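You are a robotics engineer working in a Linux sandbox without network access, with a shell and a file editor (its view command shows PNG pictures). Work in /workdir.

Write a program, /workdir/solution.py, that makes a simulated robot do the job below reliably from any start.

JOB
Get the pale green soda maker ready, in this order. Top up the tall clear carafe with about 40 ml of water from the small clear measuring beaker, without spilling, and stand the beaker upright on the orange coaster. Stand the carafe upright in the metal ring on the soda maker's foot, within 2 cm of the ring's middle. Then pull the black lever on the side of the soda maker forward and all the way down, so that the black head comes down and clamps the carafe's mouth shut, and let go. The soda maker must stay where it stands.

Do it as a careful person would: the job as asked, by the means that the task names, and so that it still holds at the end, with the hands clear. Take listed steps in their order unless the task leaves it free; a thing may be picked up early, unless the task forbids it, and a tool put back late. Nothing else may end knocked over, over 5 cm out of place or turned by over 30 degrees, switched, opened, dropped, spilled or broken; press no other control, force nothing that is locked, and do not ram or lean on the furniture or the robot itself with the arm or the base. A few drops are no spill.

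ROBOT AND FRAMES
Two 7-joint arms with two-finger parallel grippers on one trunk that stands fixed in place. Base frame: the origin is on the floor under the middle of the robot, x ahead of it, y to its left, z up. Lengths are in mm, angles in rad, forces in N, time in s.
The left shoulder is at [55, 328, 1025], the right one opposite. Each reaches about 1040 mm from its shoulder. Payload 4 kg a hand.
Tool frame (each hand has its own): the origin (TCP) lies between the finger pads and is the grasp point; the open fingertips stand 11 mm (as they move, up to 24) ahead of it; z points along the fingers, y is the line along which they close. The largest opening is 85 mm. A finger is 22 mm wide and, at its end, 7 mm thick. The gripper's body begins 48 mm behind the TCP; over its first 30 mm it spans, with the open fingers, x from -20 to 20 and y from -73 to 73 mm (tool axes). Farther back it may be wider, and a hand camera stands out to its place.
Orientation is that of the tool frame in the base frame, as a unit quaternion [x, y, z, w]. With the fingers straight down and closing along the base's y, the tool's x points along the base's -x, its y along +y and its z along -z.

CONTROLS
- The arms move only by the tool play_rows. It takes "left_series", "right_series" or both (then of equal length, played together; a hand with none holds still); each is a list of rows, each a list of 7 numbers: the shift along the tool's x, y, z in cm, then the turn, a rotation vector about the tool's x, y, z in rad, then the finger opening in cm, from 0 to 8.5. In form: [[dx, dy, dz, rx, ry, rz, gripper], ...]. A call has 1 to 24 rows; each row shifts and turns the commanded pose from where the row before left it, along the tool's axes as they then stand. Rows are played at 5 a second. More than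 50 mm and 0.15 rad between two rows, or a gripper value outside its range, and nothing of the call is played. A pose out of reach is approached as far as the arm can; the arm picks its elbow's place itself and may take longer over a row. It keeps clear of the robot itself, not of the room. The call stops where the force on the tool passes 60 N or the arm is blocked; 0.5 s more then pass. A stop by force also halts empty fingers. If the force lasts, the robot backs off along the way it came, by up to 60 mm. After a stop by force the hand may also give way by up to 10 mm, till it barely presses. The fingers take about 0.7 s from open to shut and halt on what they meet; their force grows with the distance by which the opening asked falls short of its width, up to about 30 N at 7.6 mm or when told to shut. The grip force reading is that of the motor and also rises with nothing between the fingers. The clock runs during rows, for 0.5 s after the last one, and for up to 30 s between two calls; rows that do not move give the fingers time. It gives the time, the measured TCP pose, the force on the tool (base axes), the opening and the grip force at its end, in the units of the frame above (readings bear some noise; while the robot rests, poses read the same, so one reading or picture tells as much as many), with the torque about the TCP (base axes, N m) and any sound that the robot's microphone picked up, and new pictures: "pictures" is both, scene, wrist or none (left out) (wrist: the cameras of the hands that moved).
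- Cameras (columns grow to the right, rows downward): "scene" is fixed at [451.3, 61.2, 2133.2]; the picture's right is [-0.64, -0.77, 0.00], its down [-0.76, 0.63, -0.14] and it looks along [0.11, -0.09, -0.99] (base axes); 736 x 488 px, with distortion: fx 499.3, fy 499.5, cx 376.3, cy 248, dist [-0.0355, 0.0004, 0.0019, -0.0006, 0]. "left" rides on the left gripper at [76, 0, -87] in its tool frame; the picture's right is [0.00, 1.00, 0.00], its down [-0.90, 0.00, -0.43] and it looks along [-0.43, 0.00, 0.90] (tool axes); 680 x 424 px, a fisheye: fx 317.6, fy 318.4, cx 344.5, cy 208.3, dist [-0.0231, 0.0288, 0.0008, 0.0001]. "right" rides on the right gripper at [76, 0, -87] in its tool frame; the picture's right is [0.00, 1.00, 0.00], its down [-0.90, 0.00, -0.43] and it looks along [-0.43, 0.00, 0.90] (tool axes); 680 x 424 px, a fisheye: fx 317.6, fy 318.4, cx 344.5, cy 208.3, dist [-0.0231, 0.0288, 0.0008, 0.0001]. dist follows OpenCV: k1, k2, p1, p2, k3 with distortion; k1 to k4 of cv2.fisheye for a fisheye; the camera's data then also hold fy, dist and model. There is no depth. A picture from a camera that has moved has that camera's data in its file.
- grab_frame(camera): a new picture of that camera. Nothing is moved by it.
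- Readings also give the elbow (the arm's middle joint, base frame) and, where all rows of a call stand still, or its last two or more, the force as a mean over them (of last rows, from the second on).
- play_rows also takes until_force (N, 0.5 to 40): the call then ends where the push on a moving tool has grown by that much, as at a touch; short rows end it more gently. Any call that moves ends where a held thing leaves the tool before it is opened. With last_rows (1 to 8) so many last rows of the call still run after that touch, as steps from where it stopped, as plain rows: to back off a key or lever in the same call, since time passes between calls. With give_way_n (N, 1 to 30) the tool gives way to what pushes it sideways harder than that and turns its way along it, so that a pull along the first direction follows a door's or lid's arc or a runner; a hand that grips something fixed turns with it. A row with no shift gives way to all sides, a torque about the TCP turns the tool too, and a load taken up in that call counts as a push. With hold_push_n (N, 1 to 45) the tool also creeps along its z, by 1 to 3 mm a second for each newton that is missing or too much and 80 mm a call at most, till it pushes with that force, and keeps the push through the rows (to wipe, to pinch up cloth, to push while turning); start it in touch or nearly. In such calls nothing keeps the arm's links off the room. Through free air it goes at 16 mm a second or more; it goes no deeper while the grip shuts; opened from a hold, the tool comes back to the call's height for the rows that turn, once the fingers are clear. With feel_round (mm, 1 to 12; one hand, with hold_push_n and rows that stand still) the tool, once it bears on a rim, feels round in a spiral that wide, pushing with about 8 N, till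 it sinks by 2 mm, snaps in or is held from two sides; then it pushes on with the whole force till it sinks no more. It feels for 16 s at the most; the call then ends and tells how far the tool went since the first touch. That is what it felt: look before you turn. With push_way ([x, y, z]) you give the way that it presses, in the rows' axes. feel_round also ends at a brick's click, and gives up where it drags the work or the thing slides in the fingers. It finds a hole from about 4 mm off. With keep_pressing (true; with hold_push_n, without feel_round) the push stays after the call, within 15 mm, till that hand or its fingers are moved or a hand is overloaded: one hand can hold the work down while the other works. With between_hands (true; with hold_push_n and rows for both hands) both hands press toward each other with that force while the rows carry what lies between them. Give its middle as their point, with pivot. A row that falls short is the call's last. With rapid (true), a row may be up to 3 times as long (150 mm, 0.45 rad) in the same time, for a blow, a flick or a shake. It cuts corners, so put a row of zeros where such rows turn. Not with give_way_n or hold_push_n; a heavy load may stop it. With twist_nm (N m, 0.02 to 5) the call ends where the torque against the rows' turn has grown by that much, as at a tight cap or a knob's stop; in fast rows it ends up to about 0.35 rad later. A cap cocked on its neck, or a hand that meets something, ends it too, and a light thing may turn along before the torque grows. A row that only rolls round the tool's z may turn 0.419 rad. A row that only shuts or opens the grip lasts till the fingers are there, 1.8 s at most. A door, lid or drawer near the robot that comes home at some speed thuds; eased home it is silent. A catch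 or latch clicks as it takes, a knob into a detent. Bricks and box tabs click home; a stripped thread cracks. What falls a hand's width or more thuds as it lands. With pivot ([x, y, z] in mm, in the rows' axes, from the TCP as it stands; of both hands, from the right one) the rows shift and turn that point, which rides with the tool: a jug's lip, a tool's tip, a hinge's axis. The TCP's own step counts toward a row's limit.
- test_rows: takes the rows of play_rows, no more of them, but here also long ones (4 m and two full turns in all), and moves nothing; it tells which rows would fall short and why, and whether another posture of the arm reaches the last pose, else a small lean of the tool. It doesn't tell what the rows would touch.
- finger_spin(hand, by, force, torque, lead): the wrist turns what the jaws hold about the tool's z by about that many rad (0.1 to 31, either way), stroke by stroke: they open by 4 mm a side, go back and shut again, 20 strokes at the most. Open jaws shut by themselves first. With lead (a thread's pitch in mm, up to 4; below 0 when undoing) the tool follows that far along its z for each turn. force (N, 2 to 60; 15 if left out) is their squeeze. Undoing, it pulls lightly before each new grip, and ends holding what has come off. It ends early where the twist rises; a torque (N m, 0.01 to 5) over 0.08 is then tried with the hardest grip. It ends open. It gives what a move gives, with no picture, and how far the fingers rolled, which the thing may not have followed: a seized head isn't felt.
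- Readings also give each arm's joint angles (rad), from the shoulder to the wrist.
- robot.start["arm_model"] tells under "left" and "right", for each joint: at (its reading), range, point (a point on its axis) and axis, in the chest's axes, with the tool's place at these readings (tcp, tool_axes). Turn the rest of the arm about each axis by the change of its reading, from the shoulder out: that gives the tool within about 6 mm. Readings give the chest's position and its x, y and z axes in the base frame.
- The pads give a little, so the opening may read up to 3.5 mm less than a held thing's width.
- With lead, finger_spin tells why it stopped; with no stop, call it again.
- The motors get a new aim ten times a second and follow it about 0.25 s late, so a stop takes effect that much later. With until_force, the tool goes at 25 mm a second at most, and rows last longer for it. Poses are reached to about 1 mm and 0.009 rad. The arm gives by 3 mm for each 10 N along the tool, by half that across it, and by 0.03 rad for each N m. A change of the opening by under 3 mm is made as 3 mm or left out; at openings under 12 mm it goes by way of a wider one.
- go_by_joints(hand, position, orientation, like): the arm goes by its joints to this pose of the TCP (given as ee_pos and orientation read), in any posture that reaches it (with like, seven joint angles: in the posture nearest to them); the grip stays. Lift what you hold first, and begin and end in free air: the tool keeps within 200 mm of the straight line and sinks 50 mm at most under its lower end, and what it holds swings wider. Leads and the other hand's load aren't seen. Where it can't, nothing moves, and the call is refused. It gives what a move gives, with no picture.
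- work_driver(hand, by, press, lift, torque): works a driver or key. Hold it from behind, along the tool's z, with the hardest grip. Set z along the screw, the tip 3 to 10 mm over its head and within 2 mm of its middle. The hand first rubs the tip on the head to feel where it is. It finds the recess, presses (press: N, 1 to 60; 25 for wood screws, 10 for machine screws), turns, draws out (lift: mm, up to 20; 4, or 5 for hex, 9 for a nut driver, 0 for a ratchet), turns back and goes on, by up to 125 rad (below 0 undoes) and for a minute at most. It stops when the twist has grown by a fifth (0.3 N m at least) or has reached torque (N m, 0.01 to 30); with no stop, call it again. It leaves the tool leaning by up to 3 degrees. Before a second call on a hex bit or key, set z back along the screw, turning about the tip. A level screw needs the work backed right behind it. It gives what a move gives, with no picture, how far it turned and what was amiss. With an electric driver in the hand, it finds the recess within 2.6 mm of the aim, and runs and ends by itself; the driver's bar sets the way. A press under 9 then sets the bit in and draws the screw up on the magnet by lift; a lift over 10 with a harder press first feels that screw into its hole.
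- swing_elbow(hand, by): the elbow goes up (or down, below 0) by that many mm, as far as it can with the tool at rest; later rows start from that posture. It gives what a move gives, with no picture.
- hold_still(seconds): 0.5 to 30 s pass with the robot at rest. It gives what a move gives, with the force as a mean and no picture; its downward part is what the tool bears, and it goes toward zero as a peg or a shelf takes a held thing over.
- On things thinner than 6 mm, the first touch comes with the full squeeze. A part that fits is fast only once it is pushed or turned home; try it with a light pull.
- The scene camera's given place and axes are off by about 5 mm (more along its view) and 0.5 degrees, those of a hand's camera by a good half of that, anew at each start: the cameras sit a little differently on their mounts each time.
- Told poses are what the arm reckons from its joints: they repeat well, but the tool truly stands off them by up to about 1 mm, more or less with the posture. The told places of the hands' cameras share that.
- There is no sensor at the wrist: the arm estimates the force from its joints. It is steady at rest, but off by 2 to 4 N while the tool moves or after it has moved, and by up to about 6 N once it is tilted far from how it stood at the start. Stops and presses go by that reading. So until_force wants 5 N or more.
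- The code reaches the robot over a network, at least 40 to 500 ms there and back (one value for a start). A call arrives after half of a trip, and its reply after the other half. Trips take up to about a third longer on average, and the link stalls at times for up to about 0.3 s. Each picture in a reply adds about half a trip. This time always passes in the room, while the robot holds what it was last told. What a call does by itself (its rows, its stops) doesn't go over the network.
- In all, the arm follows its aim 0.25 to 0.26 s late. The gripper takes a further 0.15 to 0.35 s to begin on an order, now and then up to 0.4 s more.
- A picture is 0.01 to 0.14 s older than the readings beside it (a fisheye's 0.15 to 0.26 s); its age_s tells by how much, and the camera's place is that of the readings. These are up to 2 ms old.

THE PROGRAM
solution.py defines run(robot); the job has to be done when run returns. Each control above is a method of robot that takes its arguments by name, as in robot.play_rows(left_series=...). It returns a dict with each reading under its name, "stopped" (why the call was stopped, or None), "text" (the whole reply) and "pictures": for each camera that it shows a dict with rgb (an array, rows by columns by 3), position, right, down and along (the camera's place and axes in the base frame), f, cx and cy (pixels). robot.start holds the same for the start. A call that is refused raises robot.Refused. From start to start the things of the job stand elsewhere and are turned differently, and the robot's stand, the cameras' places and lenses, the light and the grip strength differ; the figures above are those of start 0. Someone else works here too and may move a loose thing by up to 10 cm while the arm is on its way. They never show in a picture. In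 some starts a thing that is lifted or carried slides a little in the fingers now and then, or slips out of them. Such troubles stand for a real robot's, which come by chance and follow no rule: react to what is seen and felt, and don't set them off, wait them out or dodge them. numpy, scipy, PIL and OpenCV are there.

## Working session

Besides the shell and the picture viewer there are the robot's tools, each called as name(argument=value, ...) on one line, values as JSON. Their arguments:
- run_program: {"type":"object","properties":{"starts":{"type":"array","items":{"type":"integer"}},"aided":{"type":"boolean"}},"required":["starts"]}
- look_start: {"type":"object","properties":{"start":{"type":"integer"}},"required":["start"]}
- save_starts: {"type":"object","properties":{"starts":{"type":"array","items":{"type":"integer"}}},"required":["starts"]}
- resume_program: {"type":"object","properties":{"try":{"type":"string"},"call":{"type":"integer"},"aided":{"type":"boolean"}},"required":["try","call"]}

Start 0 reads:
time: 0.0
left_ee_pos: [372.7, 335.2, 1129.3]
left_orientation: [0.001, 1.0, 0.0, -0.001]
left_ft_force: [0.0, 0.0, 0.0]
left_moment: [0.0, 0.0, 0.0]
left_finger_gap: 85.1
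left_grasp_force: 0.0
left_joint angles: [-1.859, -0.255, -1.456, 1.569, -0.253, 1.606, -2.74]
left_elbow: [81.1, 219.0, 1429.9]
right_ee_pos: [373.6, -335.1, 1129.3]
right_orientation: [0.0, 1.0, 0.0, 0.001]
right_ft_force: [0.0, 0.0, 0.0]
right_moment: [0.0, 0.0, 0.0]
right_finger_gap: 85.1
right_grasp_force: 0.0
right_joint angles: [-1.915, -0.384, -1.332, 1.569, -0.375, 1.662, -2.576]
right_elbow: [104.9, -173.0, 1412.9]
chest position: [-0.0, -0.1, 1024.7]
chest axes: [[1.0, 0.0, 0.0], [0.0, 1.0, 0.0], [0.0, 0.0, 1.0]]
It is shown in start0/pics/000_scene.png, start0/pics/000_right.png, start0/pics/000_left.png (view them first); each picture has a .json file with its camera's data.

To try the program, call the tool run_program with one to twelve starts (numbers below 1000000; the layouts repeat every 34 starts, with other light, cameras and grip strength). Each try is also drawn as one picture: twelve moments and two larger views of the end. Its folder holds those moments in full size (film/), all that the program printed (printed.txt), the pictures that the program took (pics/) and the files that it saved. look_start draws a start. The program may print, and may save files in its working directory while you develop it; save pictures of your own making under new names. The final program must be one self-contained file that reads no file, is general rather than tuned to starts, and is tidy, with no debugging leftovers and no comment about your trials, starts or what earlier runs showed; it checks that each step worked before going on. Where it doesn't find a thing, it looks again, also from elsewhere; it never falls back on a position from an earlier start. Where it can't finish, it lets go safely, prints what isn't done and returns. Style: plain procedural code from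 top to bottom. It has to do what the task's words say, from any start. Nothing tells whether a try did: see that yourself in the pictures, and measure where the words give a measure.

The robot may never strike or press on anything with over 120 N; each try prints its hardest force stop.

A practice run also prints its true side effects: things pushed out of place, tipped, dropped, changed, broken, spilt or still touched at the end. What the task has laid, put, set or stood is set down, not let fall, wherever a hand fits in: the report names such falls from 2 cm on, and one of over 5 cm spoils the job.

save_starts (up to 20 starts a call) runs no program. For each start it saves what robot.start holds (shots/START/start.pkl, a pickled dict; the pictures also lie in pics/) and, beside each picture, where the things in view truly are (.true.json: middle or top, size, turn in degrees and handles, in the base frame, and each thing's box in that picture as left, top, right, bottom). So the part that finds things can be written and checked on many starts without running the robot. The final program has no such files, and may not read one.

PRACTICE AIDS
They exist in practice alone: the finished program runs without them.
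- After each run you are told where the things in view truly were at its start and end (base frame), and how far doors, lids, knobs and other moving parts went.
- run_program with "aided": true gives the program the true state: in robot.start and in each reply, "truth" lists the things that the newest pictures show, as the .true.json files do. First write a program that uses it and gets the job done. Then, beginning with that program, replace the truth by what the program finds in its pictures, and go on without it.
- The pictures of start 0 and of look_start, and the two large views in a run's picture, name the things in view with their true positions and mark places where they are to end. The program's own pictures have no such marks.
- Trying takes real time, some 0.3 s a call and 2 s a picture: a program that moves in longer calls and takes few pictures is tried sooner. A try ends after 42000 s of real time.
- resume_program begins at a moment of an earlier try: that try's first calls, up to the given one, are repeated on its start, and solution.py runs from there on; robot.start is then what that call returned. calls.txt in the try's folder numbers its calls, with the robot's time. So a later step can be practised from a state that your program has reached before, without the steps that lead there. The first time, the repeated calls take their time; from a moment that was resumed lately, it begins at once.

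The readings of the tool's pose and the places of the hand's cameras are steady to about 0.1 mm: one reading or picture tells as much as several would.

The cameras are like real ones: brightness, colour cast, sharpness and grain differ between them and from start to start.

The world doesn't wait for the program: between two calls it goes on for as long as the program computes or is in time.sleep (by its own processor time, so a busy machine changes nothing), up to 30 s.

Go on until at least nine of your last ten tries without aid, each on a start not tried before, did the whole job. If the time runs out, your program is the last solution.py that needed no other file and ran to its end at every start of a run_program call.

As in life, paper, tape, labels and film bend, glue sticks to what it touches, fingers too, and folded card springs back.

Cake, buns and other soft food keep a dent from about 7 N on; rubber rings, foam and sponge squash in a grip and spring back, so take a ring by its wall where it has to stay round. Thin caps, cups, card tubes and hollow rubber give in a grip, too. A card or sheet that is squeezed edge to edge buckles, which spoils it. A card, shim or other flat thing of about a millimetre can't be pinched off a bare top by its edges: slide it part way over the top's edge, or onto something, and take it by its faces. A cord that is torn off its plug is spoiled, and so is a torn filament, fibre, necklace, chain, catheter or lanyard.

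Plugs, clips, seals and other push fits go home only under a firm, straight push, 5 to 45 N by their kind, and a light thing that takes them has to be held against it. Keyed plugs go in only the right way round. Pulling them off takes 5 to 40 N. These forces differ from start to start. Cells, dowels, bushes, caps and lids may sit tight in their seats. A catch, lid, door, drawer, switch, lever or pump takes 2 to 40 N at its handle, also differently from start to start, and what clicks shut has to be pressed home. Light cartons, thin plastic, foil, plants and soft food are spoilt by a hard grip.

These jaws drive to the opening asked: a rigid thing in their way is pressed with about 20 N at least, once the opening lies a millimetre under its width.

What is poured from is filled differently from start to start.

```bash
cd /workdir; ls -laR . | head -50; cat start0/pics/*.json; nproc; python3 -V; pip list 2>/dev/null
```

```text
.:
total 16
drwxr-xr-x  4 agent agent 4096 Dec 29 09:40 .
drwxr-xr-x 22 root  root  4096 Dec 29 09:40 ..
drwxr-xr-x  2 agent agent 4096 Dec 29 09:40 pics
drwxr-xr-x  3 agent agent 4096 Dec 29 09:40 start0

./pics:
total 8
drwxr-xr-x 2 agent agent 4096 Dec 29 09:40 .
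drwxr-xr-x 4 agent agent 4096 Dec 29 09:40 ..

./start0:
total 12
drwxr-xr-x 3 agent agent 4096 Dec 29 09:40 .
drwxr-xr-x 4 agent agent 4096 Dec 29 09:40 ..
drwxr-xr-x 2 agent agent 4096 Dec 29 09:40 pics

./start0/pics:
total 1344
drwxr-xr-x 2 agent agent   4096 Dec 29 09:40 .
drwxr-xr-x 3 agent agent   4096 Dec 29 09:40 ..
-rw-r--r-- 1 agent agent    267 Jan  1  1970 000_left.json
-rw-r--r-- 1 agent agent 431056 Jan  1  1970 000_left.png
-rw-r--r-- 1 agent agent    270 Jan  1  1970 000_right.json
-rw-r--r-- 1 agent agent 361261 Jan  1  1970 000_right.png
-rw-r--r-- 1 agent agent    274 Jan  1  1970 000_scene.json
-rw-r--r-- 1 agent agent 553851 Jan  1  1970 000_scene.png
{"position": [297.3, 336.1, 1215.8], "right": [0.0029, 1.0, -0.001], "down": [0.9038, -0.0022, 0.428], "along": [0.428, -0.002, -0.9038], "f": 317.6, "cx": 344.5, "cy": 208.3, "fy": 318.4, "dist": [-0.0231, 0.0288, 0.0008, 0.0001], "model": "fisheye", "age_s": 0.215}{"position": [297.1, -334.7, 1216.1], "right": [-0.0003, 1.0, 0.0005], "down": [0.9022, 0.0001, 0.4312], "along": [0.4312, 0.0005, -0.9022], "f": 317.6, "cx": 344.5, "cy": 208.3, "fy": 318.4, "dist": [-0.0231, 0.0288, 0.0008, 0.0001], "model": "fisheye", "age_s": 0.214}{"position": [451.3, 61.2, 2133.2], "right": [-0.6382, -0.7699, 0.0], "down": [-0.7624, 0.632, -0.1392], "along": [0.1072, -0.0889, -0.9903], "f": 499.3, "cx": 376.3, "cy": 248.0, "fy": 499.5, "dist": [-0.0355, 0.0004, 0.0019, -0.0006, 0], "model": "radial", "age_s": 0.027}2
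Python 3.13.15
```

View /workdir/start0/pics/000_scene.png

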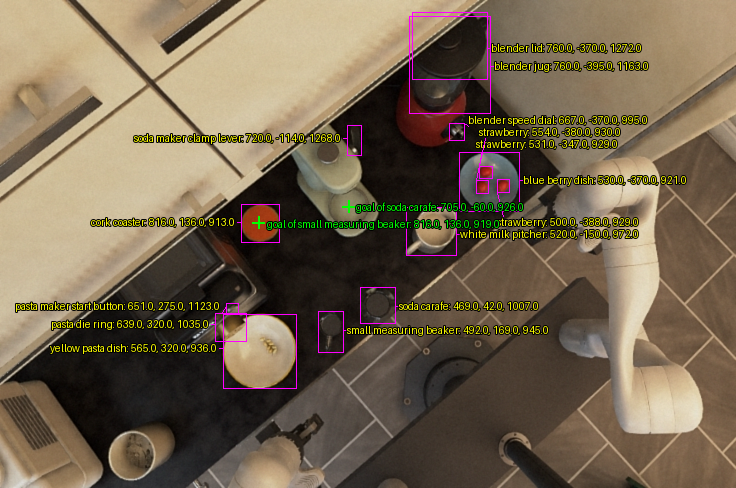

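View /workdir/start0/pics/000_right.png

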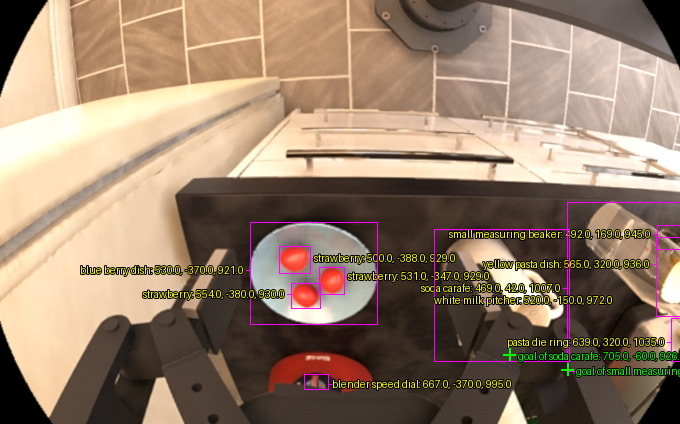

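View /workdir/start0/pics/000_left.png

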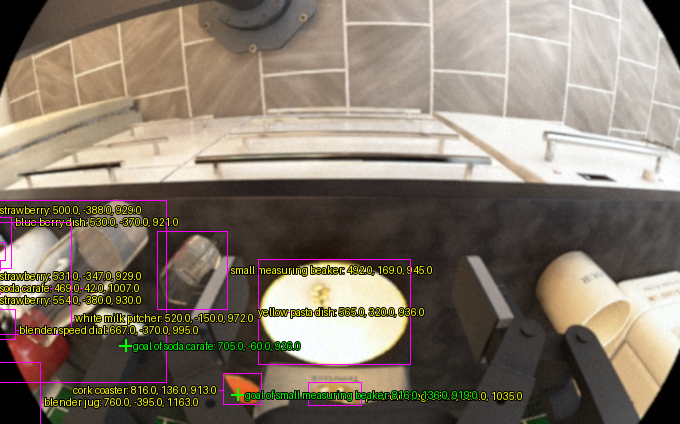

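save_starts(starts=[0,1,2,3,4,5,6,7,8,9,10,11,12,13,14,15,16,17,18,19])

```text
shots/0: start.pkl, pics/000_scene.true.json, pics/000_right.true.json, pics/000_left.true.json
shots/1: start.pkl, pics/000_scene.true.json, pics/000_right.true.json, pics/000_left.true.json
shots/2: start.pkl, pics/000_scene.true.json, pics/000_right.true.json, pics/000_left.true.json
shots/3: start.pkl, pics/000_scene.true.json, pics/000_right.true.json, pics/000_left.true.json
shots/4: start.pkl, pics/000_scene.true.json, pics/000_right.true.json, pics/000_left.true.json
shots/5: start.pkl, pics/000_scene.true.json, pics/000_right.true.json, pics/000_left.true.json
shots/6: start.pkl, pics/000_scene.true.json, pics/000_right.true.json, pics/000_left.true.json
shots/7: start.pkl, pics/000_scene.true.json, pics/000_right.true.json, pics/000_left.true.json
shots/8: start.pkl, pics/000_scene.true.json, pics/000_right.true.json, pics/000_left.true.json
shots/9: start.pkl, pics/000_scene.true.json, pics/000_right.true.json, pics/000_left.true.json
shots/10: start.pkl, pics/000_scene.true.json, pics/000_right.true.json, pics/000_left.true.json
shots/11: start.pkl, pics/000_scene.true.json, pics/000_right.true.json, pics/000_left.true.json
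shots/12: start.pkl, pics/000_scene.true.json, pics/000_right.true.json, pics/000_left.true.json
shots/13: start.pkl, pics/000_scene.true.json, pics/000_right.true.json, pics/000_left.true.json
shots/14: start.pkl, pics/000_scene.true.json, pics/000_right.true.json, pics/000_left.true.json
shots/15: start.pkl, pics/000_scene.true.json, pics/000_right.true.json, pics/000_left.true.json
shots/16: start.pkl, pics/000_scene.true.json, pics/000_right.true.json, pics/000_left.true.json
shots/17: start.pkl, pics/000_scene.true.json, pics/000_right.true.json, pics/000_left.true.json
shots/18: start.pkl, pics/000_scene.true.json, pics/000_right.true.json, pics/000_left.true.json
shots/19: start.pkl, pics/000_scene.true.json, pics/000_right.true.json, pics/000_left.true.json
```

```bash
cd /workdir; python3 -c "
import numpy, scipy, cv2, PIL
print(numpy.__version__, scipy.__version__, cv2.__version__, PIL.__version__)"; python3 -c "import matplotlib; print(matplotlib.__version__)"; free -g; which gcc g++
```

```text
2.3.5 1.16.1 4.12.0 12.3.0
               total        used        free      shared  buff/cache   available
Mem:               3           0           3           0           0           3
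Swap:              0           0           0Traceback (most recent call last):
  File "<string>", line 1, in <module>
    import matplotlib; print(matplotlib.__version__)
    ^^^^^^^^^^^^^^^^^
ModuleNotFoundError: No module named 'matplotlib'
which: no gcc in (/usr/local/sbin:/usr/local/bin:/usr/sbin:/usr/bin:/sbin:/bin)
which: no g++ in (/usr/local/sbin:/usr/local/bin:/usr/sbin:/usr/bin:/sbin:/bin)
```

```bash
cd /workdir; ls -R shots/0; cat shots/0/pics/000_scene.true.json; python3 -c "
import pickle
s=pickle.load(open('shots/0/start.pkl','rb'))
for k,v in s.items():
    if k=='pictures':
        for c,p in v.items(): print(c,{a:(b.shape if a=='rgb' else b) for a,b in p.items()})
    else: print(k,repr(v))
"
```

```text
shots/0:
pics
start.pkl

shots/0/pics:
000_left.json
000_left.png
000_left.true.json
000_right.json
000_right.png
000_right.true.json
000_scene.json
000_scene.png
000_scene.true.json
{"time_s": 0.0, "things": [{"name": "small measuring beaker", "centre": [492.0, 169.0, 945.0], "size": [91.0, 52.0, 70.0], "yaw": -48.0, "tilt": 0, "foot_top_z": [910.0, 980.0], "handles": [[466.0, 197.0, 948.0]], "box": [318, 311, 343, 352]}, {"name": "soda carafe", "centre": [469.0, 42.0, 1007.0], "size": [78.0, 78.0, 194.0], "yaw": -118.0, "tilt": 0, "foot_top_z": [910.0, 1104.0], "box": [360, 287, 395, 323]}, {"name": "cork coaster", "centre": [816.0, 136.0, 913.0], "size": [96.0, 96.0, 6.0], "yaw": -27.0, "tilt": 0, "foot_top_z": [910.0, 916.0], "box": [241, 204, 279, 242]}, {"name": "soda maker stand", "top": [705.0, -60.0, 926.0], "size": [86.0, 86.0], "yaw": -90.0}, {"name": "soda maker clamp lever", "centre": [720.0, -114.0, 1268.0], "handles": [[720.0, -116.0, 1300.0]], "moves": "turns", "axis": [0.0, -1.0, 0.0], "pivot": [720.0, -110.0, 1232.0], "now": 0.1, "shut_open":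 [0.0, 85.0], "box": [347, 125, 361, 155]}, {"name": "strawberry", "centre": [500.0, -388.0, 929.0], "size": [30.0, 34.0, 30.0], "yaw": -154.0, "tilt": 33, "foot_top_z": [907.0, 951.0], "box": [497, 179, 509, 192]}, {"name": "strawberry", "centre": [531.0, -347.0, 929.0], "size": [30.0, 34.0, 30.0], "yaw": 86.0, "tilt": 17, "foot_top_z": [910.0, 949.0], "box": [476, 180, 488, 193]}, {"name": "blue berry dish", "centre": [530.0, -370.0, 921.0], "size": [150.0, 150.0, 22.0], "yaw": 90.0, "tilt": 0, "foot_top_z": [910.0, 932.0], "box": [459, 152, 519, 211]}, {"name": "strawberry", "centre": [554.0, -380.0, 930.0], "size": [30.0, 34.0, 30.0], "yaw": -29.0, "tilt": 12, "foot_top_z": [911.0, 949.0], "box": [479, 166, 492, 178]}, {"name": "yellow pasta dish", "centre": [565.0, 320.0, 936.0], "size": [170.0, 170.0, 52.0], "yaw": 90.0, "tilt": 0, "foot_top_z": [910.0, 962.0], "box": [223, 314, 296, 388]}, {"name": "white milk pitcher", "centre": [520.0, -150.0, 972.0], "size": [130.0, 90.0, 125.0], "yaw": -90.0, "tilt": 0, "foot_top_z": [910.0, 1035.0], "handles": [[520.0, -93.0, 979.0]], "box": [406, 207, 456, 255]}, {"name": "pasta die ring", "centre": [639.0, 320.0, 1035.0], "handles": [[637.0, 320.0, 1035.0]], "moves": "turns", "axis": [1.0, 0.0, 0.0], "pivot": [640.0, 320.0, 1035.0], "now": 60.0, "shut_open": [0.0, 60.0], "box": [215, 313, 246, 341]}, {"name": "pasta maker start button", "centre": [651.0, 275.0, 1123.0], "handles": [[648.0, 275.0, 1123.0]], "moves": "slides", "axis": [1.0, 0.0, 0.0], "now": -0.0, "shut_open": [0.0, 3.0], "box": [226, 303, 238, 313]}, {"name": "blender speed dial", "centre": [667.0, -370.0, 995.0], "handles": [[668.0, -370.0, 995.0]], "moves": "turns", "axis": [1.0, 0.0, -0.06], "pivot": [679.0, -370.0, 994.0], "now": 0.0, "shut_open": [0.0,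 120.0], "box": [449, 123, 464, 140]}, {"name": "blender jug", "centre": [760.0, -395.0, 1163.0], "size": [190.0, 136.0, 205.0], "yaw": -90.0, "tilt": 0, "foot_top_z": [1060.0, 1265.0], "handles": [[760.0, -478.0, 1187.0]], "box": [409, 16, 490, 113]}, {"name": "blender lid", "centre": [760.0, -370.0, 1272.0], "size": [148.0, 144.0, 39.0], "yaw": -90.0, "tilt": 0, "foot_top_z": [1253.0, 1292.0], "handles": [[760.0, -370.0, 1286.0]], "box": [412, 12, 487, 79]}]}stopped None
text 'time: 0.0\nleft_ee_pos: [372.7, 335.2, 1129.3]\nleft_orientation: [0.001, 1.0, 0.0, -0.001]\nleft_ft_force: [0.0, 0.0, 0.0]\nleft_moment: [0.0, 0.0, 0.0]\nleft_finger_gap: 85.1\nleft_grasp_force: 0.0\nleft_joint angles: [-1.859, -0.255, -1.456, 1.569, -0.253, 1.606, -2.74]\nleft_elbow: [81.1, 219.0, 1429.9]\nright_ee_pos: [373.6, -335.1, 1129.3]\nright_orientation: [0.0, 1.0, 0.0, 0.001]\nright_ft_force: [0.0, 0.0, 0.0]\nright_moment: [0.0, 0.0, 0.0]\nright_finger_gap: 85.1\nright_grasp_force: 0.0\nright_joint angles: [-1.915, -0.384, -1.332, 1.569, -0.375, 1.662, -2.576]\nright_elbow: [104.9, -173.0, 1412.9]\nchest position: [-0.0, -0.1, 1024.7]\nchest axes: [[1.0, 0.0, 0.0], [0.0, 1.0, 0.0], [0.0, 0.0, 1.0]]'
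time 0.0
left_ee_pos [372.7, 335.2, 1129.3]
left_orientation [0.001, 1.0, 0.0, -0.001]
left_ft_force [0.0, 0.0, 0.0]
left_moment [0.0, 0.0, 0.0]
left_finger_gap 85.1
left_grasp_force 0.0
left_joint angles [-1.859, -0.255, -1.456, 1.569, -0.253, 1.606, -2.74]
left_elbow [81.1, 219.0, 1429.9]
right_ee_pos [373.6, -335.1, 1129.3]
right_orientation [0.0, 1.0, 0.0, 0.001]
right_ft_force [0.0, 0.0, 0.0]
right_moment [0.0, 0.0, 0.0]
right_finger_gap 85.1
right_grasp_force 0.0
right_joint angles [-1.915, -0.384, -1.332, 1.569, -0.375, 1.662, -2.576]
right_elbow [104.9, -173.0, 1412.9]
chest position [-0.0, -0.1, 1024.7]
chest axes [[1.0, 0.0, 0.0], [0.0, 1.0, 0.0], [0.0, 0.0, 1.0]]
scene {'position': array([ 451.3,   61.2, 2133.2]), 'right': array([-0.6382, -0.7699,  0.    ]), 'down': array([-0.7624,  0.632 , -0.1392]), 'along': array([ 0.1072, -0.0889, -0.9903]), 'f': 499.3, 'cx': 376.3, 'cy': 248.0, 'fy': 499.5, 'dist': array([-0.0355,  0.0004,  0.0019, -0.0006,  0.    ]), 'model': 'radial', 'age_s': 0.027, 'rgb': (488, 736, 3)}
right {'position': array([ 297.1, -334.7, 1216.1]), 'right': array([-3.e-04,  1.e+00,  5.e-04]), 'down': array([9.022e-01, 1.000e-04, 4.312e-01]), 'along': array([ 4.312e-01,  5.000e-04, -9.022e-01]), 'f': 317.6, 'cx': 344.5, 'cy': 208.3, 'fy': 318.4, 'dist': array([-0.0231,  0.0288,  0.0008,  0.0001]), 'model': 'fisheye', 'age_s': 0.214, 'rgb': (424, 680, 3)}
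left {'position': array([ 297.3,  336.1, 1215.8]), 'right': array([ 0.0029,  1.    , -0.001 ]), 'down': array([ 0.9038, -0.0022,  0.428 ]), 'along': array([ 0.428 , -0.002 , -0.9038]), 'f': 317.6, 'cx': 344.5, 'cy': 208.3, 'fy': 318.4, 'dist': array([-0.0231,  0.0288,  0.0008,  0.0001]), 'model': 'fisheye', 'age_s': 0.215, 'rgb': (424, 680, 3)}
arm_model {'left': {'at': [-1.85947, -0.25499, -1.45526, 1.56818, -0.25325, 1.60483, -2.73929], 'range': [[-3.05433, 3.05433], [-2.19911, 2.19911], [-3.05433, 3.05433], [0.03491, 2.53073], [-3.05433, 3.05433], [-2.04204, 2.04204], [-3.05433, 3.05433]], 'point': [[60.0, 330.0, -128.4], [54.8, 328.5, 0.0], [63.8, 275.8, 203.6], [81.4, 219.2, 405.6], [275.7, 294.6, 410.5], [373.3, 335.7, 413.9], [373.0, 335.4, 246.4]], 'axis': [[0.0, 0.0, -1.0], [-0.9586, -0.2846, 0.0], [0.0718, -0.2419, 0.9677], [-0.384, 0.8887, 0.2506], [0.9207, 0.389, 0.0316], [-0.3892, 0.9212, 0.0001], [-0.0024, -0.0008, -1.0]], 'slides': [False, False, False, False, False, False, False], 'tcp': [372.7, 335.3, 104.4], 'tool_axes': [[-1.0, 0.0025, 0.0024], [0.0025, 1.0, -0.0009], [-0.0024, -0.0008, -1.0]]}, 'right': {'at': [-1.9148, -0.38415, -1.33151, 1.5687, -0.37525, 1.66086, -2.57541], 'range': [[-3.05433, 3.05433], [-2.19911, 2.19911], [-3.05433, 3.05433], [0.03491, 2.53073], [-3.05433, 3.05433], [-2.04204, 2.04204], [-3.05433, 3.05433]], 'point': [[60.0, -330.0, -128.4], [54.9, -328.2, 0.0], [75.5, -251.8, 195.1], [105.5, -172.7, 387.8], [284.1, -279.1, 404.4], [373.2, -335.5, 414.0], [373.6, -335.3, 246.5]], 'axis': [[0.0, 0.0, 1.0], [0.9414, -0.3373, 0.0], [-0.1264, -0.3527, -0.9272], [0.5269, 0.768, -0.364], [-0.8408, 0.5338, -0.0908], [0.5359, 0.8443, 0.0011], [-0.0014, -0.0005, 1.0]], 'slides': [False, False, False, False, False, False, False], 'tcp': [373.7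, -335.2, 104.5], 'tool_axes': [[-1.0, -0.0006, -0.0014], [-0.0006, 1.0, 0.0005], [0.0014, 0.0005, -1.0]]}}
```

save_starts(starts=[20,21,22,23,24,25,26,27,28,29,30,31,32,33,34,35,36,37,38,39])

```text
shots/20: start.pkl, pics/000_scene.true.json, pics/000_right.true.json, pics/000_left.true.json
shots/21: start.pkl, pics/000_scene.true.json, pics/000_right.true.json, pics/000_left.true.json
shots/22: start.pkl, pics/000_scene.true.json, pics/000_right.true.json, pics/000_left.true.json
shots/23: start.pkl, pics/000_scene.true.json, pics/000_right.true.json, pics/000_left.true.json
shots/24: start.pkl, pics/000_scene.true.json, pics/000_right.true.json, pics/000_left.true.json
shots/25: start.pkl, pics/000_scene.true.json, pics/000_right.true.json, pics/000_left.true.json
shots/26: start.pkl, pics/000_scene.true.json, pics/000_right.true.json, pics/000_left.true.json
shots/27: start.pkl, pics/000_scene.true.json, pics/000_right.true.json, pics/000_left.true.json
shots/28: start.pkl, pics/000_scene.true.json, pics/000_right.true.json, pics/000_left.true.json
shots/29: start.pkl, pics/000_scene.true.json, pics/000_right.true.json, pics/000_left.true.json
shots/30: start.pkl, pics/000_scene.true.json, pics/000_right.true.json, pics/000_left.true.json
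shots/31: start.pkl, pics/000_scene.true.json, pics/000_right.true.json, pics/000_left.true.json
shots/32: start.pkl, pics/000_scene.true.json, pics/000_right.true.json, pics/000_left.true.json
shots/33: start.pkl, pics/000_scene.true.json, pics/000_right.true.json, pics/000_left.true.json
shots/34: start.pkl, pics/000_scene.true.json, pics/000_right.true.json, pics/000_left.true.json
shots/35: start.pkl, pics/000_scene.true.json, pics/000_right.true.json, pics/000_left.true.json
shots/36: start.pkl, pics/000_scene.true.json, pics/000_right.true.json, pics/000_left.true.json
shots/37: start.pkl, pics/000_scene.true.json, pics/000_right.true.json, pics/000_left.true.json
shots/38: start.pkl, pics/000_scene.true.json, pics/000_right.true.json, pics/000_left.true.json
shots/39: start.pkl, pics/000_scene.true.json, pics/000_right.true.json, pics/000_left.true.json
```

```bash
cd /workdir; cat > tab.py <<'E'
import json,pickle,glob,numpy as np
for s in range(40):
    try: st=pickle.load(open(f'shots/{s}/start.pkl','rb'))
    except: continue
    T={}
    for c in ('scene','left','right'):
        for t in json.load(open(f'shots/{s}/pics/000_{c}.true.json'))['things']: T.setdefault(t['name'],t)
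    def g(n,k): return T.get(n,{}).get(k)
    print(s,'B',g('small measuring beaker','centre'),g('small measuring beaker','yaw'),g('small measuring beaker','size'),'C',g('soda carafe','centre'),g('soda carafe','size'),'K',g('cork coaster','centre'),'S',g('soda maker stand','top'),g('soda maker stand','yaw'),'L',g('soda maker clamp lever','pivot'),g('soda maker clamp lever','axis'),g('soda maker clamp lever','handles'))
    print('    cam',st['pictures']['scene']['position'],st['pictures']['scene']['along'],st['left_ee_pos'],st['right_ee_pos'],st['chest position'],[ (n,t.get('centre')) for n,t in T.items() if n in('white milk pitcher','yellow pasta dish','blender jug')], len(T))
E
python3 tab.py
```

```text
0 B [492.0, 169.0, 945.0] -48.0 [91.0, 52.0, 70.0] C [469.0, 42.0, 1007.0] [78.0, 78.0, 194.0] K [816.0, 136.0, 913.0] S [705.0, -60.0, 926.0] -90.0 L [720.0, -110.0, 1232.0] [0.0, -1.0, 0.0] [[720.0, -116.0, 1300.0]]
    cam [ 451.3   61.2 2133.2] [ 0.1072 -0.0889 -0.9903] [372.7, 335.2, 1129.3] [373.6, -335.1, 1129.3] [-0.0, -0.1, 1024.7] [('yellow pasta dish', [565.0, 320.0, 936.0]), ('white milk pitcher', [520.0, -150.0, 972.0]), ('blender jug', [760.0, -395.0, 1163.0])] 14
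1 B [590.0, 170.0, 945.0] 180.0 [91.0, 52.0, 70.0] C [576.0, 25.0, 1007.0] [78.0, 78.0, 194.0] K [809.0, 102.0, 913.0] S [755.0, -60.0, 926.0] -90.0 L [770.0, -110.0, 1232.0] [0.0, -1.0, 0.0] [[770.0, -116.0, 1300.0]]
    cam [ 356.1 -471.1 1916. ] [ 0.2837  0.5884 -0.7571] [373.4, 335.6, 1129.3] [373.8, -335.3, 1129.6] [0.1, -0.1, 1024.8] [('white milk pitcher', [570.0, -150.0, 972.0]), ('yellow pasta dish', [615.0, 320.0, 936.0]), ('blender jug', [810.0, -395.0, 1163.0])] 14
2 B [540.0, 163.0, 945.0] -13.0 [91.0, 52.0, 70.0] C [568.0, 42.0, 1007.0] [78.0, 78.0, 194.0] K [778.0, 126.0, 913.0] S [755.0, -60.0, 926.0] -90.0 L [770.0, -110.0, 1232.0] [0.0, -1.0, 0.0] [[770.0, -116.0, 1300.0]]
    cam [ 298.7  654.5 1731.7] [ 0.2731 -0.7548 -0.5964] [373.3, 335.6, 1129.5] [373.9, -335.8, 1129.6] [-0.0, -0.1, 1024.8] [('white milk pitcher', [570.0, -150.0, 972.0]), ('yellow pasta dish', [615.0, 320.0, 936.0]), ('blender jug', [810.0, -395.0, 1163.0])] 14
3 B [646.0, 57.0, 945.0] -148.0 [91.0, 52.0, 70.0] C [563.0, -71.0, 1007.0] [78.0, 78.0, 194.0] K [823.0, 49.0, 913.0] S [755.0, -110.0, 926.0] -90.0 L [770.0, -160.0, 1232.0] [0.0, -1.0, 0.0] [[770.0, -166.0, 1300.0]]
    cam [ 105.8 -398.8 1830.3] [ 0.5713  0.4997 -0.6511] [373.9, 335.7, 1129.5] [373.3, -335.3, 1129.5] [0.1, -0.0, 1024.9] [('white milk pitcher', [570.0, -200.0, 972.0]), ('yellow pasta dish', [615.0, 270.0, 936.0])] 14
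4 B [640.0, 170.0, 945.0] 180.0 [91.0, 52.0, 70.0] C [571.0, 57.0, 1007.0] [78.0, 78.0, 194.0] K [881.0, 130.0, 913.0] S [805.0, -60.0, 926.0] -90.0 L [820.0, -110.0, 1232.0] [0.0, -1.0, 0.0] [[820.0, -116.0, 1300.0]]
    cam [ 333.5 -581.3 1842.7] [ 0.3152  0.6992 -0.6417] [373.2, 336.1, 1129.3] [373.8, -335.2, 1129.2] [0.0, 0.0, 1024.9] [('white milk pitcher', [620.0, -150.0, 972.0]), ('yellow pasta dish', [665.0, 320.0, 936.0])] 12
5 B [461.0, 149.0, 945.0] 69.0 [91.0, 52.0, 70.0] C [465.0, 32.0, 1007.0] [78.0, 78.0, 194.0] K [766.0, 99.0, 913.0] S [705.0, -60.0, 926.0] -90.0 L [720.0, -110.0, 1232.0] [0.0, -1.0, 0.0] [[720.0, -116.0, 1300.0]]
    cam [ 238.1 -489.2 1917.2] [ 0.3209  0.6063 -0.7276] [373.2, 335.8, 1129.1] [373.9, -335.4, 1129.5] [0.0, -0.1, 1024.9] [('yellow pasta dish', [565.0, 320.0, 936.0]), ('white milk pitcher', [520.0, -150.0, 972.0]), ('blender jug', [760.0, -395.0, 1163.0])] 14
6 B [580.0, 79.0, 945.0] -60.0 [91.0, 52.0, 70.0] C [468.0, 15.0, 1007.0] [78.0, 78.0, 194.0] K [794.0, 81.0, 913.0] S [705.0, -110.0, 926.0] -90.0 L [720.0, -160.0, 1232.0] [0.0, -1.0, 0.0] [[720.0, -166.0, 1300.0]]
    cam [ 488.9  211.2 2100.1] [-0.0033 -0.3144 -0.9493] [374.1, 335.0, 1129.5] [374.2, -335.8, 1129.4] [0.0, -0.1, 1024.8] [('white milk pitcher', [520.0, -200.0, 972.0]), ('yellow pasta dish', [565.0, 270.0, 936.0]), ('blender jug', [760.0, -445.0, 1163.0])] 14
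7 B [592.0, 231.0, 945.0] 14.0 [91.0, 52.0, 70.0] C [555.0, 118.0, 1007.0] [78.0, 78.0, 194.0] K [830.0, 149.0, 913.0] S [755.0, -10.0, 926.0] -90.0 L [770.0, -60.0, 1232.0] [0.0, -1.0, 0.0] [[770.0, -66.0, 1300.0]]
    cam [ 250.9 -486.9 1884.2] [ 0.3727  0.6393 -0.6726] [374.0, 335.3, 1129.7] [374.2, -334.7, 1129.6] [-0.0, -0.0, 1024.6] [('yellow pasta dish', [615.0, 370.0, 936.0]), ('white milk pitcher', [570.0, -100.0, 972.0]), ('blender jug', [810.0, -345.0, 1163.0])] 13
8 B [612.0, 217.0, 945.0] -170.0 [91.0, 52.0, 70.0] C [624.0, 51.0, 1007.0] [78.0, 78.0, 194.0] K [830.0, 161.0, 913.0] S [805.0, -10.0, 926.0] -90.0 L [820.0, -60.0, 1232.0] [0.0, -1.0, 0.0] [[820.0, -66.0, 1300.0]]
    cam [ 248.2 -530.6 1819.8] [ 0.4314  0.6797 -0.5932] [373.1, 335.7, 1129.1] [373.5, -335.5, 1129.1] [-0.0, 0.1, 1024.7] [('yellow pasta dish', [665.0, 370.0, 936.0]), ('white milk pitcher', [620.0, -100.0, 972.0])] 12
9 B [516.0, 177.0, 945.0] -3.0 [91.0, 52.0, 70.0] C [583.0, -9.0, 1007.0] [78.0, 78.0, 194.0] K [859.0, 135.0, 913.0] S [755.0, -60.0, 926.0] -90.0 L [770.0, -110.0, 1232.0] [0.0, -1.0, 0.0] [[770.0, -116.0, 1300.0]]
    cam [ 175.6 -398.4 1923.7] [ 0.4678  0.5072 -0.7238] [373.9, 335.6, 1129.1] [373.8, -335.0, 1129.2] [-0.0, 0.1, 1024.8] [('white milk pitcher', [570.0, -150.0, 972.0]), ('yellow pasta dish', [615.0, 320.0, 936.0]), ('blender jug', [810.0, -395.0, 1163.0])] 14
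10 B [641.0, 226.0, 945.0] 174.0 [91.0, 52.0, 70.0] C [542.0, 55.0, 1007.0] [78.0, 78.0, 194.0] K [837.0, 125.0, 913.0] S [755.0, -10.0, 926.0] -90.0 L [770.0, -60.0, 1232.0] [0.0, -1.0, 0.0] [[770.0, -66.0, 1300.0]]
    cam [ 232.9 -526.  1844.6] [ 0.388   0.6772 -0.6252] [373.7, 335.5, 1129.5] [373.9, -336.0, 1129.6] [-0.0, 0.2, 1025.0] [('yellow pasta dish', [615.0, 370.0, 936.0]), ('white milk pitcher', [570.0, -100.0, 972.0]), ('blender jug', [810.0, -345.0, 1163.0])] 14
11 B [590.0, 220.0, 945.0] 180.0 [91.0, 52.0, 70.0] C [565.0, 115.0, 1007.0] [78.0, 78.0, 194.0] K [857.0, 120.0, 913.0] S [755.0, -10.0, 926.0] -90.0 L [770.0, -60.0, 1232.0] [0.0, -1.0, 0.0] [[770.0, -66.0, 1300.0]]
    cam [ 217.5  639.4 1698.6] [ 0.4102 -0.7388 -0.5347] [373.2, 335.6, 1129.6] [373.8, -335.3, 1129.3] [0.0, -0.1, 1024.9] [('yellow pasta dish', [615.0, 370.0, 936.0]), ('white milk pitcher', [570.0, -100.0, 972.0]), ('blender jug', [810.0, -345.0, 1163.0])] 13
12 B [585.0, -33.0, 945.0] 174.0 [91.0, 52.0, 70.0] C [533.0, 88.0, 1007.0] [78.0, 78.0, 194.0] K [758.0, 91.0, 913.0] S [755.0, -60.0, 926.0] -90.0 L [770.0, -110.0, 1232.0] [0.0, -1.0, 0.0] [[770.0, -116.0, 1300.0]]
    cam [ 255.5  502.2 1866.7] [ 0.3275 -0.6663 -0.67  ] [373.4, 335.5, 1129.3] [374.4, -336.0, 1129.5] [-0.1, 0.0, 1025.0] [('white milk pitcher', [570.0, -150.0, 972.0]), ('yellow pasta dish', [615.0, 320.0, 936.0]), ('blender jug', [810.0, -395.0, 1163.0])] 14
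13 B [571.0, 220.0, 945.0] -56.0 [91.0, 52.0, 70.0] C [529.0, 100.0, 1007.0] [78.0, 78.0, 194.0] K [780.0, 178.0, 913.0] S [755.0, -10.0, 926.0] -90.0 L [770.0, -60.0, 1232.0] [0.0, -1.0, 0.0] [[770.0, -66.0, 1300.0]]
    cam [ 322.7  489.2 1928.8] [ 0.2336 -0.5784 -0.7816] [373.3, 335.7, 1129.3] [373.6, -335.1, 1129.1] [-0.0, 0.1, 1024.9] [('yellow pasta dish', [615.0, 370.0, 936.0]), ('white milk pitcher', [570.0, -100.0, 972.0]), ('blender jug', [810.0, -345.0, 1163.0])] 14
14 B [590.0, 170.0, 945.0] 180.0 [91.0, 52.0, 70.0] C [543.0, 78.0, 1007.0] [78.0, 78.0, 194.0] K [732.0, 120.0, 913.0] S [755.0, -60.0, 926.0] -90.0 L [770.0, -110.0, 1232.0] [0.0, -1.0, 0.0] [[770.0, -116.0, 1300.0]]
    cam [ 498.8  690.3 1735.7] [ 0.0223 -0.8153 -0.5786] [373.4, 335.6, 1129.4] [373.8, -335.3, 1129.2] [0.1, -0.1, 1024.8] [('white milk pitcher', [570.0, -150.0, 972.0]), ('yellow pasta dish', [615.0, 320.0, 936.0]), ('blender jug', [810.0, -395.0, 1163.0])] 14
15 B [512.0, 153.0, 945.0] 160.0 [91.0, 52.0, 70.0] C [512.0, -14.0, 1007.0] [78.0, 78.0, 194.0] K [816.0, 110.0, 913.0] S [705.0, -60.0, 926.0] -90.0 L [720.0, -110.0, 1232.0] [0.0, -1.0, 0.0] [[720.0, -116.0, 1300.0]]
    cam [ 274.4   89.5 2070.7] [ 0.3188 -0.1318 -0.9386] [373.7, 335.1, 1129.5] [373.9, -335.7, 1129.5] [0.1, 0.0, 1024.7] [('yellow pasta dish', [565.0, 320.0, 936.0]), ('white milk pitcher', [520.0, -150.0, 972.0]), ('blender jug', [760.0, -395.0, 1163.0])] 14
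16 B [640.0, 170.0, 945.0] 180.0 [91.0, 52.0, 70.0] C [626.0, 80.0, 1007.0] [78.0, 78.0, 194.0] K [828.0, 112.0, 913.0] S None None L [820.0, -110.0, 1232.0] [0.0, -1.0, 0.0] [[820.0, -116.0, 1300.0]]
    cam [ 151.7 -504.6 1772.4] [ 0.5647  0.6279 -0.5356] [373.2, 335.5, 1129.5] [373.6, -335.5, 1129.4] [0.1, -0.1, 1024.7] [('white milk pitcher', [620.0, -150.0, 972.0]), ('yellow pasta dish', [665.0, 320.0, 936.0])] 11
17 B [590.0, 220.0, 945.0] 180.0 [91.0, 52.0, 70.0] C [537.0, 125.0, 1007.0] [78.0, 78.0, 194.0] K [758.0, 135.0, 913.0] S [755.0, -10.0, 926.0] -90.0 L [770.0, -60.0, 1232.0] [0.0, -1.0, 0.0] [[770.0, -66.0, 1300.0]]
    cam [ 402.1  696.5 1721.6] [ 0.1289 -0.8106 -0.5713] [373.4, 335.4, 1129.5] [373.7, -335.3, 1129.5] [0.0, -0.1, 1024.8] [('yellow pasta dish', [615.0, 370.0, 936.0]), ('white milk pitcher', [570.0, -100.0, 972.0]), ('blender jug', [810.0, -345.0, 1163.0])] 13
18 B [540.0, 220.0, 945.0] 180.0 [91.0, 52.0, 70.0] C [500.0, 110.0, 1007.0] [78.0, 78.0, 194.0] K [722.0, 179.0, 913.0] S [705.0, -10.0, 926.0] -90.0 L [720.0, -60.0, 1232.0] [0.0, -1.0, 0.0] [[720.0, -66.0, 1300.0]]
    cam [ 2.0000e-01 -6.3650e+02  2.1431e+03] [ 0.4324  0.5777 -0.6923] [373.3, 335.5, 1129.4] [373.5, -335.6, 1129.7] [-0.1, 0.1, 1024.7] [('yellow pasta dish', [565.0, 370.0, 936.0]), ('white milk pitcher', [520.0, -100.0, 972.0]), ('blender jug', [760.0, -345.0, 1163.0])] 14
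19 B [600.0, 224.0, 945.0] 171.0 [91.0, 52.0, 70.0] C [642.0, 45.0, 1007.0] [78.0, 78.0, 194.0] K [828.0, 185.0, 913.0] S [805.0, -10.0, 926.0] -90.0 L [820.0, -60.0, 1232.0] [0.0, -1.0, 0.0] [[820.0, -66.0, 1300.0]]
    cam [ 296.6 -576.6 1819.2] [ 0.3659  0.7168 -0.5935] [373.3, 335.9, 1129.0] [373.9, -334.9, 1129.6] [-0.0, 0.2, 1024.9] [('yellow pasta dish', [665.0, 370.0, 936.0]), ('white milk pitcher', [620.0, -100.0, 972.0])] 12
20 B [581.0, 178.0, 945.0] 164.0 [91.0, 52.0, 70.0] C [591.0, 39.0, 1007.0] [78.0, 78.0, 194.0] K [848.0, 121.0, 913.0] S [805.0, -60.0, 926.0] -90.0 L [820.0, -110.0, 1232.0] [0.0, -1.0, 0.0] [[820.0, -116.0, 1300.0]]
    cam [ 343.4 -524.3 1885.7] [ 0.3255  0.6409 -0.6952] [373.5, 335.5, 1129.4] [373.5, -335.7, 1129.0] [0.1, -0.1, 1024.8] [('white milk pitcher', [620.0, -150.0, 972.0]), ('yellow pasta dish', [665.0, 320.0, 936.0])] 12
21 B [559.0, 95.0, 945.0] -149.0 [91.0, 52.0, 70.0] C [526.0, -41.0, 1007.0] [78.0, 78.0, 194.0] K [767.0, 87.0, 913.0] S [755.0, -110.0, 926.0] -90.0 L [770.0, -160.0, 1232.0] [0.0, -1.0, 0.0] [[770.0, -166.0, 1300.0]]
    cam [ 397.7  536.8 1893.9] [ 0.1281 -0.6916 -0.7108] [373.9, 336.0, 1129.6] [373.9, -335.1, 1129.2] [-0.0, 0.0, 1024.7] [('white milk pitcher', [570.0, -200.0, 972.0]), ('yellow pasta dish', [615.0, 270.0, 936.0])] 14
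22 B [590.0, 220.0, 945.0] 180.0 [91.0, 52.0, 70.0] C [523.0, 127.0, 1007.0] [78.0, 78.0, 194.0] K [832.0, 174.0, 913.0] S [755.0, -10.0, 926.0] -90.0 L [770.0, -60.0, 1232.0] [0.0, -1.0, 0.0] [[770.0, -66.0, 1300.0]]
    cam [ 337.8 -560.5 1894.5] [ 0.2403  0.6889 -0.6838] [373.6, 335.6, 1129.4] [374.1, -335.3, 1129.4] [0.2, 0.0, 1024.9] [('yellow pasta dish', [615.0, 370.0, 936.0]), ('white milk pitcher', [570.0, -100.0, 972.0]), ('blender jug', [810.0, -345.0, 1163.0])] 13
23 B [600.0, 237.0, 945.0] -10.0 [91.0, 52.0, 70.0] C [588.0, 112.0, 1007.0] [78.0, 78.0, 194.0] K [911.0, 125.0, 913.0] S [805.0, -10.0, 926.0] -90.0 L [820.0, -60.0, 1232.0] [0.0, -1.0, 0.0] [[820.0, -66.0, 1300.0]]
    cam [ 223.3  509.7 1831.6] [ 0.4517 -0.5871 -0.6718] [373.6, 335.3, 1129.2] [374.4, -334.8, 1129.7] [0.0, 0.0, 1024.8] [('yellow pasta dish', [665.0, 370.0, 936.0]), ('white milk pitcher', [620.0, -100.0, 972.0])] 12
24 B [537.0, 125.0, 945.0] -27.0 [91.0, 52.0, 70.0] C [533.0, 26.0, 1007.0] [78.0, 78.0, 194.0] K [856.0, 120.0, 913.0] S [705.0, -10.0, 926.0] -90.0 L [720.0, -60.0, 1232.0] [0.0, -1.0, 0.0] [[720.0, -66.0, 1300.0]]
    cam [ 185.7  435.4 1898.4] [ 0.4297 -0.5424 -0.7219] [373.2, 335.5, 1129.5] [373.6, -335.3, 1129.3] [0.0, -0.0, 1024.8] [('yellow pasta dish', [565.0, 370.0, 936.0]), ('white milk pitcher', [520.0, -100.0, 972.0]), ('blender jug', [760.0, -345.0, 1163.0])] 14
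25 B [518.0, 166.0, 945.0] 79.0 [91.0, 52.0, 70.0] C [517.0, 30.0, 1007.0] [78.0, 78.0, 194.0] K [694.0, 96.0, 913.0] S [755.0, -60.0, 926.0] -90.0 L [770.0, -110.0, 1232.0] [0.0, -1.0, 0.0] [[770.0, -116.0, 1300.0]]
    cam [ 241.9 -409.3 1934.9] [ 0.3929  0.5237 -0.7559] [373.6, 335.2, 1129.4] [373.5, -335.6, 1129.8] [0.0, 0.0, 1024.8] [('white milk pitcher', [570.0, -150.0, 972.0]), ('yellow pasta dish', [615.0, 320.0, 936.0]), ('blender jug', [810.0, -395.0, 1163.0])] 14
26 B [533.0, 164.0, 945.0] 67.0 [91.0, 52.0, 70.0] C [554.0, -23.0, 1007.0] [78.0, 78.0, 194.0] K [700.0, 136.0, 913.0] S [705.0, -60.0, 926.0] -90.0 L [720.0, -110.0, 1232.0] [0.0, -1.0, 0.0] [[720.0, -116.0, 1300.0]]
    cam [ 302.6  690.8 1670.9] [ 0.2389 -0.8262 -0.5103] [373.5, 335.5, 1129.6] [373.9, -335.2, 1129.5] [-0.1, 0.1, 1024.8] [('yellow pasta dish', [565.0, 320.0, 936.0]), ('white milk pitcher', [520.0, -150.0, 972.0]), ('blender jug', [760.0, -395.0, 1163.0])] 14
27 B [634.0, 124.0, 945.0] 155.0 [91.0, 52.0, 70.0] C [527.0, 21.0, 1007.0] [78.0, 78.0, 194.0] K [853.0, 129.0, 913.0] S [755.0, -60.0, 926.0] -90.0 L [770.0, -110.0, 1232.0] [0.0, -1.0, 0.0] [[770.0, -116.0, 1300.0]]
    cam [ 157.4 -447.5 1877.7] [ 0.4902  0.5596 -0.6683] [373.3, 335.5, 1129.6] [373.8, -335.5, 1129.6] [-0.1, -0.1, 1024.8] [('white milk pitcher', [570.0, -150.0, 972.0]), ('yellow pasta dish', [615.0, 320.0, 936.0]), ('blender jug', [810.0, -395.0, 1163.0])] 14
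28 B [601.0, 114.0, 945.0] 73.0 [91.0, 52.0, 70.0] C [511.0, -20.0, 1007.0] [78.0, 78.0, 194.0] K [810.0, 33.0, 913.0] S [755.0, -110.0, 926.0] -90.0 L [770.0, -160.0, 1232.0] [0.0, -1.0, 0.0] [[770.0, -166.0, 1300.0]]
    cam [ 382.  -507.4 1930.3] [ 0.2122  0.5735 -0.7912] [373.7, 335.5, 1129.4] [374.1, -335.1, 1129.7] [-0.1, 0.1, 1024.7] [('white milk pitcher', [570.0, -200.0, 972.0]), ('yellow pasta dish', [615.0, 270.0, 936.0])] 14
29 B [652.0, 164.0, 945.0] -1.0 [91.0, 52.0, 70.0] C [597.0, 61.0, 1007.0] [78.0, 78.0, 194.0] K [838.0, 109.0, 913.0] S [805.0, -60.0, 926.0] -90.0 L [820.0, -110.0, 1232.0] [0.0, -1.0, 0.0] [[820.0, -116.0, 1300.0]]
    cam [ 353.4 -431.9 1946.4] [ 0.3285  0.5479 -0.7694] [373.4, 335.5, 1129.6] [373.7, -335.5, 1129.5] [0.1, -0.2, 1024.7] [('white milk pitcher', [620.0, -150.0, 972.0]), ('yellow pasta dish', [665.0, 320.0, 936.0])] 12
30 B [632.0, 160.0, 945.0] 39.0 [91.0, 52.0, 70.0] C [614.0, 0.0, 1007.0] [78.0, 78.0, 194.0] K [797.0, 105.0, 913.0] S [755.0, -60.0, 926.0] -90.0 L [770.0, -110.0, 1232.0] [0.0, -1.0, 0.0] [[770.0, -116.0, 1300.0]]
    cam [ 646.8  540.4 1914.1] [-0.0886 -0.6171 -0.7819] [373.4, 335.3, 1129.4] [373.6, -334.8, 1128.8] [-0.0, -0.1, 1024.9] [('white milk pitcher', [570.0, -150.0, 972.0]), ('yellow pasta dish', [615.0, 320.0, 936.0]), ('blender jug', [810.0, -395.0, 1163.0])] 14
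31 B [556.0, 207.0, 945.0] -47.0 [91.0, 52.0, 70.0] C [546.0, 80.0, 1007.0] [78.0, 78.0, 194.0] K [755.0, 146.0, 913.0] S [755.0, -10.0, 926.0] -90.0 L [770.0, -60.0, 1232.0] [0.0, -1.0, 0.0] [[770.0, -66.0, 1300.0]]
    cam [ 453.3  668.2 1769.8] [ 0.0813 -0.7652 -0.6386] [373.7, 335.6, 1129.8] [373.2, -335.3, 1129.2] [-0.0, 0.0, 1024.8] [('yellow pasta dish', [615.0, 370.0, 936.0]), ('white milk pitcher', [570.0, -100.0, 972.0]), ('blender jug', [810.0, -345.0, 1163.0])] 13
32 B [577.0, 164.0, 945.0] -148.0 [91.0, 52.0, 70.0] C [562.0, -10.0, 1007.0] [78.0, 78.0, 194.0] K [805.0, 140.0, 913.0] S [755.0, -60.0, 926.0] -90.0 L [770.0, -110.0, 1232.0] [0.0, -1.0, 0.0] [[770.0, -116.0, 1300.0]]
    cam [ 259.7 -509.1 1860.9] [ 0.3925  0.6294 -0.6706] [373.2, 335.7, 1129.5] [374.0, -335.4, 1129.3] [-0.0, 0.2, 1024.9] [('white milk pitcher', [570.0, -150.0, 972.0]), ('yellow pasta dish', [615.0, 320.0, 936.0]), ('blender jug', [810.0, -395.0, 1163.0])] 14
33 B [640.0, 170.0, 945.0] 180.0 [91.0, 52.0, 70.0] C [618.0, 68.0, 1007.0] [78.0, 78.0, 194.0] K [781.0, 118.0, 913.0] S [805.0, -60.0, 926.0] -90.0 L [820.0, -110.0, 1232.0] [0.0, -1.0, 0.0] [[820.0, -116.0, 1300.0]]
    cam [  42.1 -587.5 2136.3] [ 0.4992  0.519  -0.6939] [373.6, 335.7, 1129.5] [373.6, -335.2, 1129.4] [-0.0, -0.2, 1024.9] [('white milk pitcher', [620.0, -150.0, 972.0]), ('yellow pasta dish', [665.0, 320.0, 936.0])] 12
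34 B [492.0, 169.0, 945.0] -48.0 [91.0, 52.0, 70.0] C [469.0, 42.0, 1007.0] [78.0, 78.0, 194.0] K [816.0, 136.0, 913.0] S [705.0, -60.0, 926.0] -90.0 L [720.0, -110.0, 1232.0] [0.0, -1.0, 0.0] [[720.0, -116.0, 1300.0]]
    cam [ 187.2  443.7 1937.3] [ 0.378  -0.5656 -0.7329] [374.1, 336.2, 1129.8] [373.7, -335.5, 1129.5] [-0.2, 0.2, 1024.8] [('yellow pasta dish', [565.0, 320.0, 936.0]), ('white milk pitcher', [520.0, -150.0, 972.0]), ('blender jug', [760.0, -395.0, 1163.0])] 14
35 B [590.0, 170.0, 945.0] 180.0 [91.0, 52.0, 70.0] C [576.0, 25.0, 1007.0] [78.0, 78.0, 194.0] K [809.0, 102.0, 913.0] S [755.0, -60.0, 926.0] -90.0 L [770.0, -110.0, 1232.0] [0.0, -1.0, 0.0] [[770.0, -116.0, 1300.0]]
    cam [ 485.3  519.  1915.4] [ 0.0701 -0.6418 -0.7637] [373.5, 335.6, 1129.3] [374.0, -336.0, 1129.8] [-0.1, -0.1, 1024.9] [('white milk pitcher', [570.0, -150.0, 972.0]), ('yellow pasta dish', [615.0, 320.0, 936.0]), ('blender jug', [810.0, -395.0, 1163.0])] 14
36 B [540.0, 163.0, 945.0] -13.0 [91.0, 52.0, 70.0] C [568.0, 42.0, 1007.0] [78.0, 78.0, 194.0] K [778.0, 126.0, 913.0] S [755.0, -60.0, 926.0] -90.0 L [770.0, -110.0, 1232.0] [0.0, -1.0, 0.0] [[770.0, -116.0, 1300.0]]
    cam [ 457.9  673.1 1767.4] [ 0.0812 -0.7738 -0.6282] [373.5, 335.6, 1129.4] [373.5, -335.3, 1129.0] [0.2, -0.1, 1024.8] [('white milk pitcher', [570.0, -150.0, 972.0]), ('yellow pasta dish', [615.0, 320.0, 936.0]), ('blender jug', [810.0, -395.0, 1163.0])] 14
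37 B [646.0, 57.0, 945.0] -148.0 [91.0, 52.0, 70.0] C [563.0, -71.0, 1007.0] [78.0, 78.0, 194.0] K [823.0, 49.0, 913.0] S [755.0, -110.0, 926.0] -90.0 L [770.0, -160.0, 1232.0] [0.0, -1.0, 0.0] [[770.0, -166.0, 1300.0]]
    cam [ 435.2  567.8 1875. ] [ 0.1314 -0.731  -0.6696] [373.4, 335.3, 1129.4] [373.9, -335.2, 1129.3] [-0.0, -0.1, 1024.8] [('white milk pitcher', [570.0, -200.0, 972.0]), ('yellow pasta dish', [615.0, 270.0, 936.0])] 14
38 B [640.0, 170.0, 945.0] 180.0 [91.0, 52.0, 70.0] C [571.0, 57.0, 1007.0] [78.0, 78.0, 194.0] K [881.0, 130.0, 913.0] S [805.0, -60.0, 926.0] -90.0 L [820.0, -110.0, 1232.0] [0.0, -1.0, 0.0] [[820.0, -116.0, 1300.0]]
    cam [ 471.9 -554.  1915.9] [ 0.1537  0.6401 -0.7528] [373.4, 335.3, 1129.2] [373.5, -335.0, 1129.6] [0.1, -0.0, 1024.8] [('white milk pitcher', [620.0, -150.0, 972.0]), ('yellow pasta dish', [665.0, 320.0, 936.0])] 12
39 B [461.0, 149.0, 945.0] 69.0 [91.0, 52.0, 70.0] C [465.0, 32.0, 1007.0] [78.0, 78.0, 194.0] K [766.0, 99.0, 913.0] S [705.0, -60.0, 926.0] -90.0 L [720.0, -110.0, 1232.0] [0.0, -1.0, 0.0] [[720.0, -116.0, 1300.0]]
    cam [ 163.1 -429.1 1922.1] [ 0.4192  0.5436 -0.7271] [373.6, 335.6, 1129.5] [374.0, -335.2, 1129.2] [0.1, -0.0, 1024.9] [('yellow pasta dish', [565.0, 320.0, 936.0]), ('white milk pitcher', [520.0, -150.0, 972.0]), ('blender jug', [760.0, -395.0, 1163.0])] 14
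```

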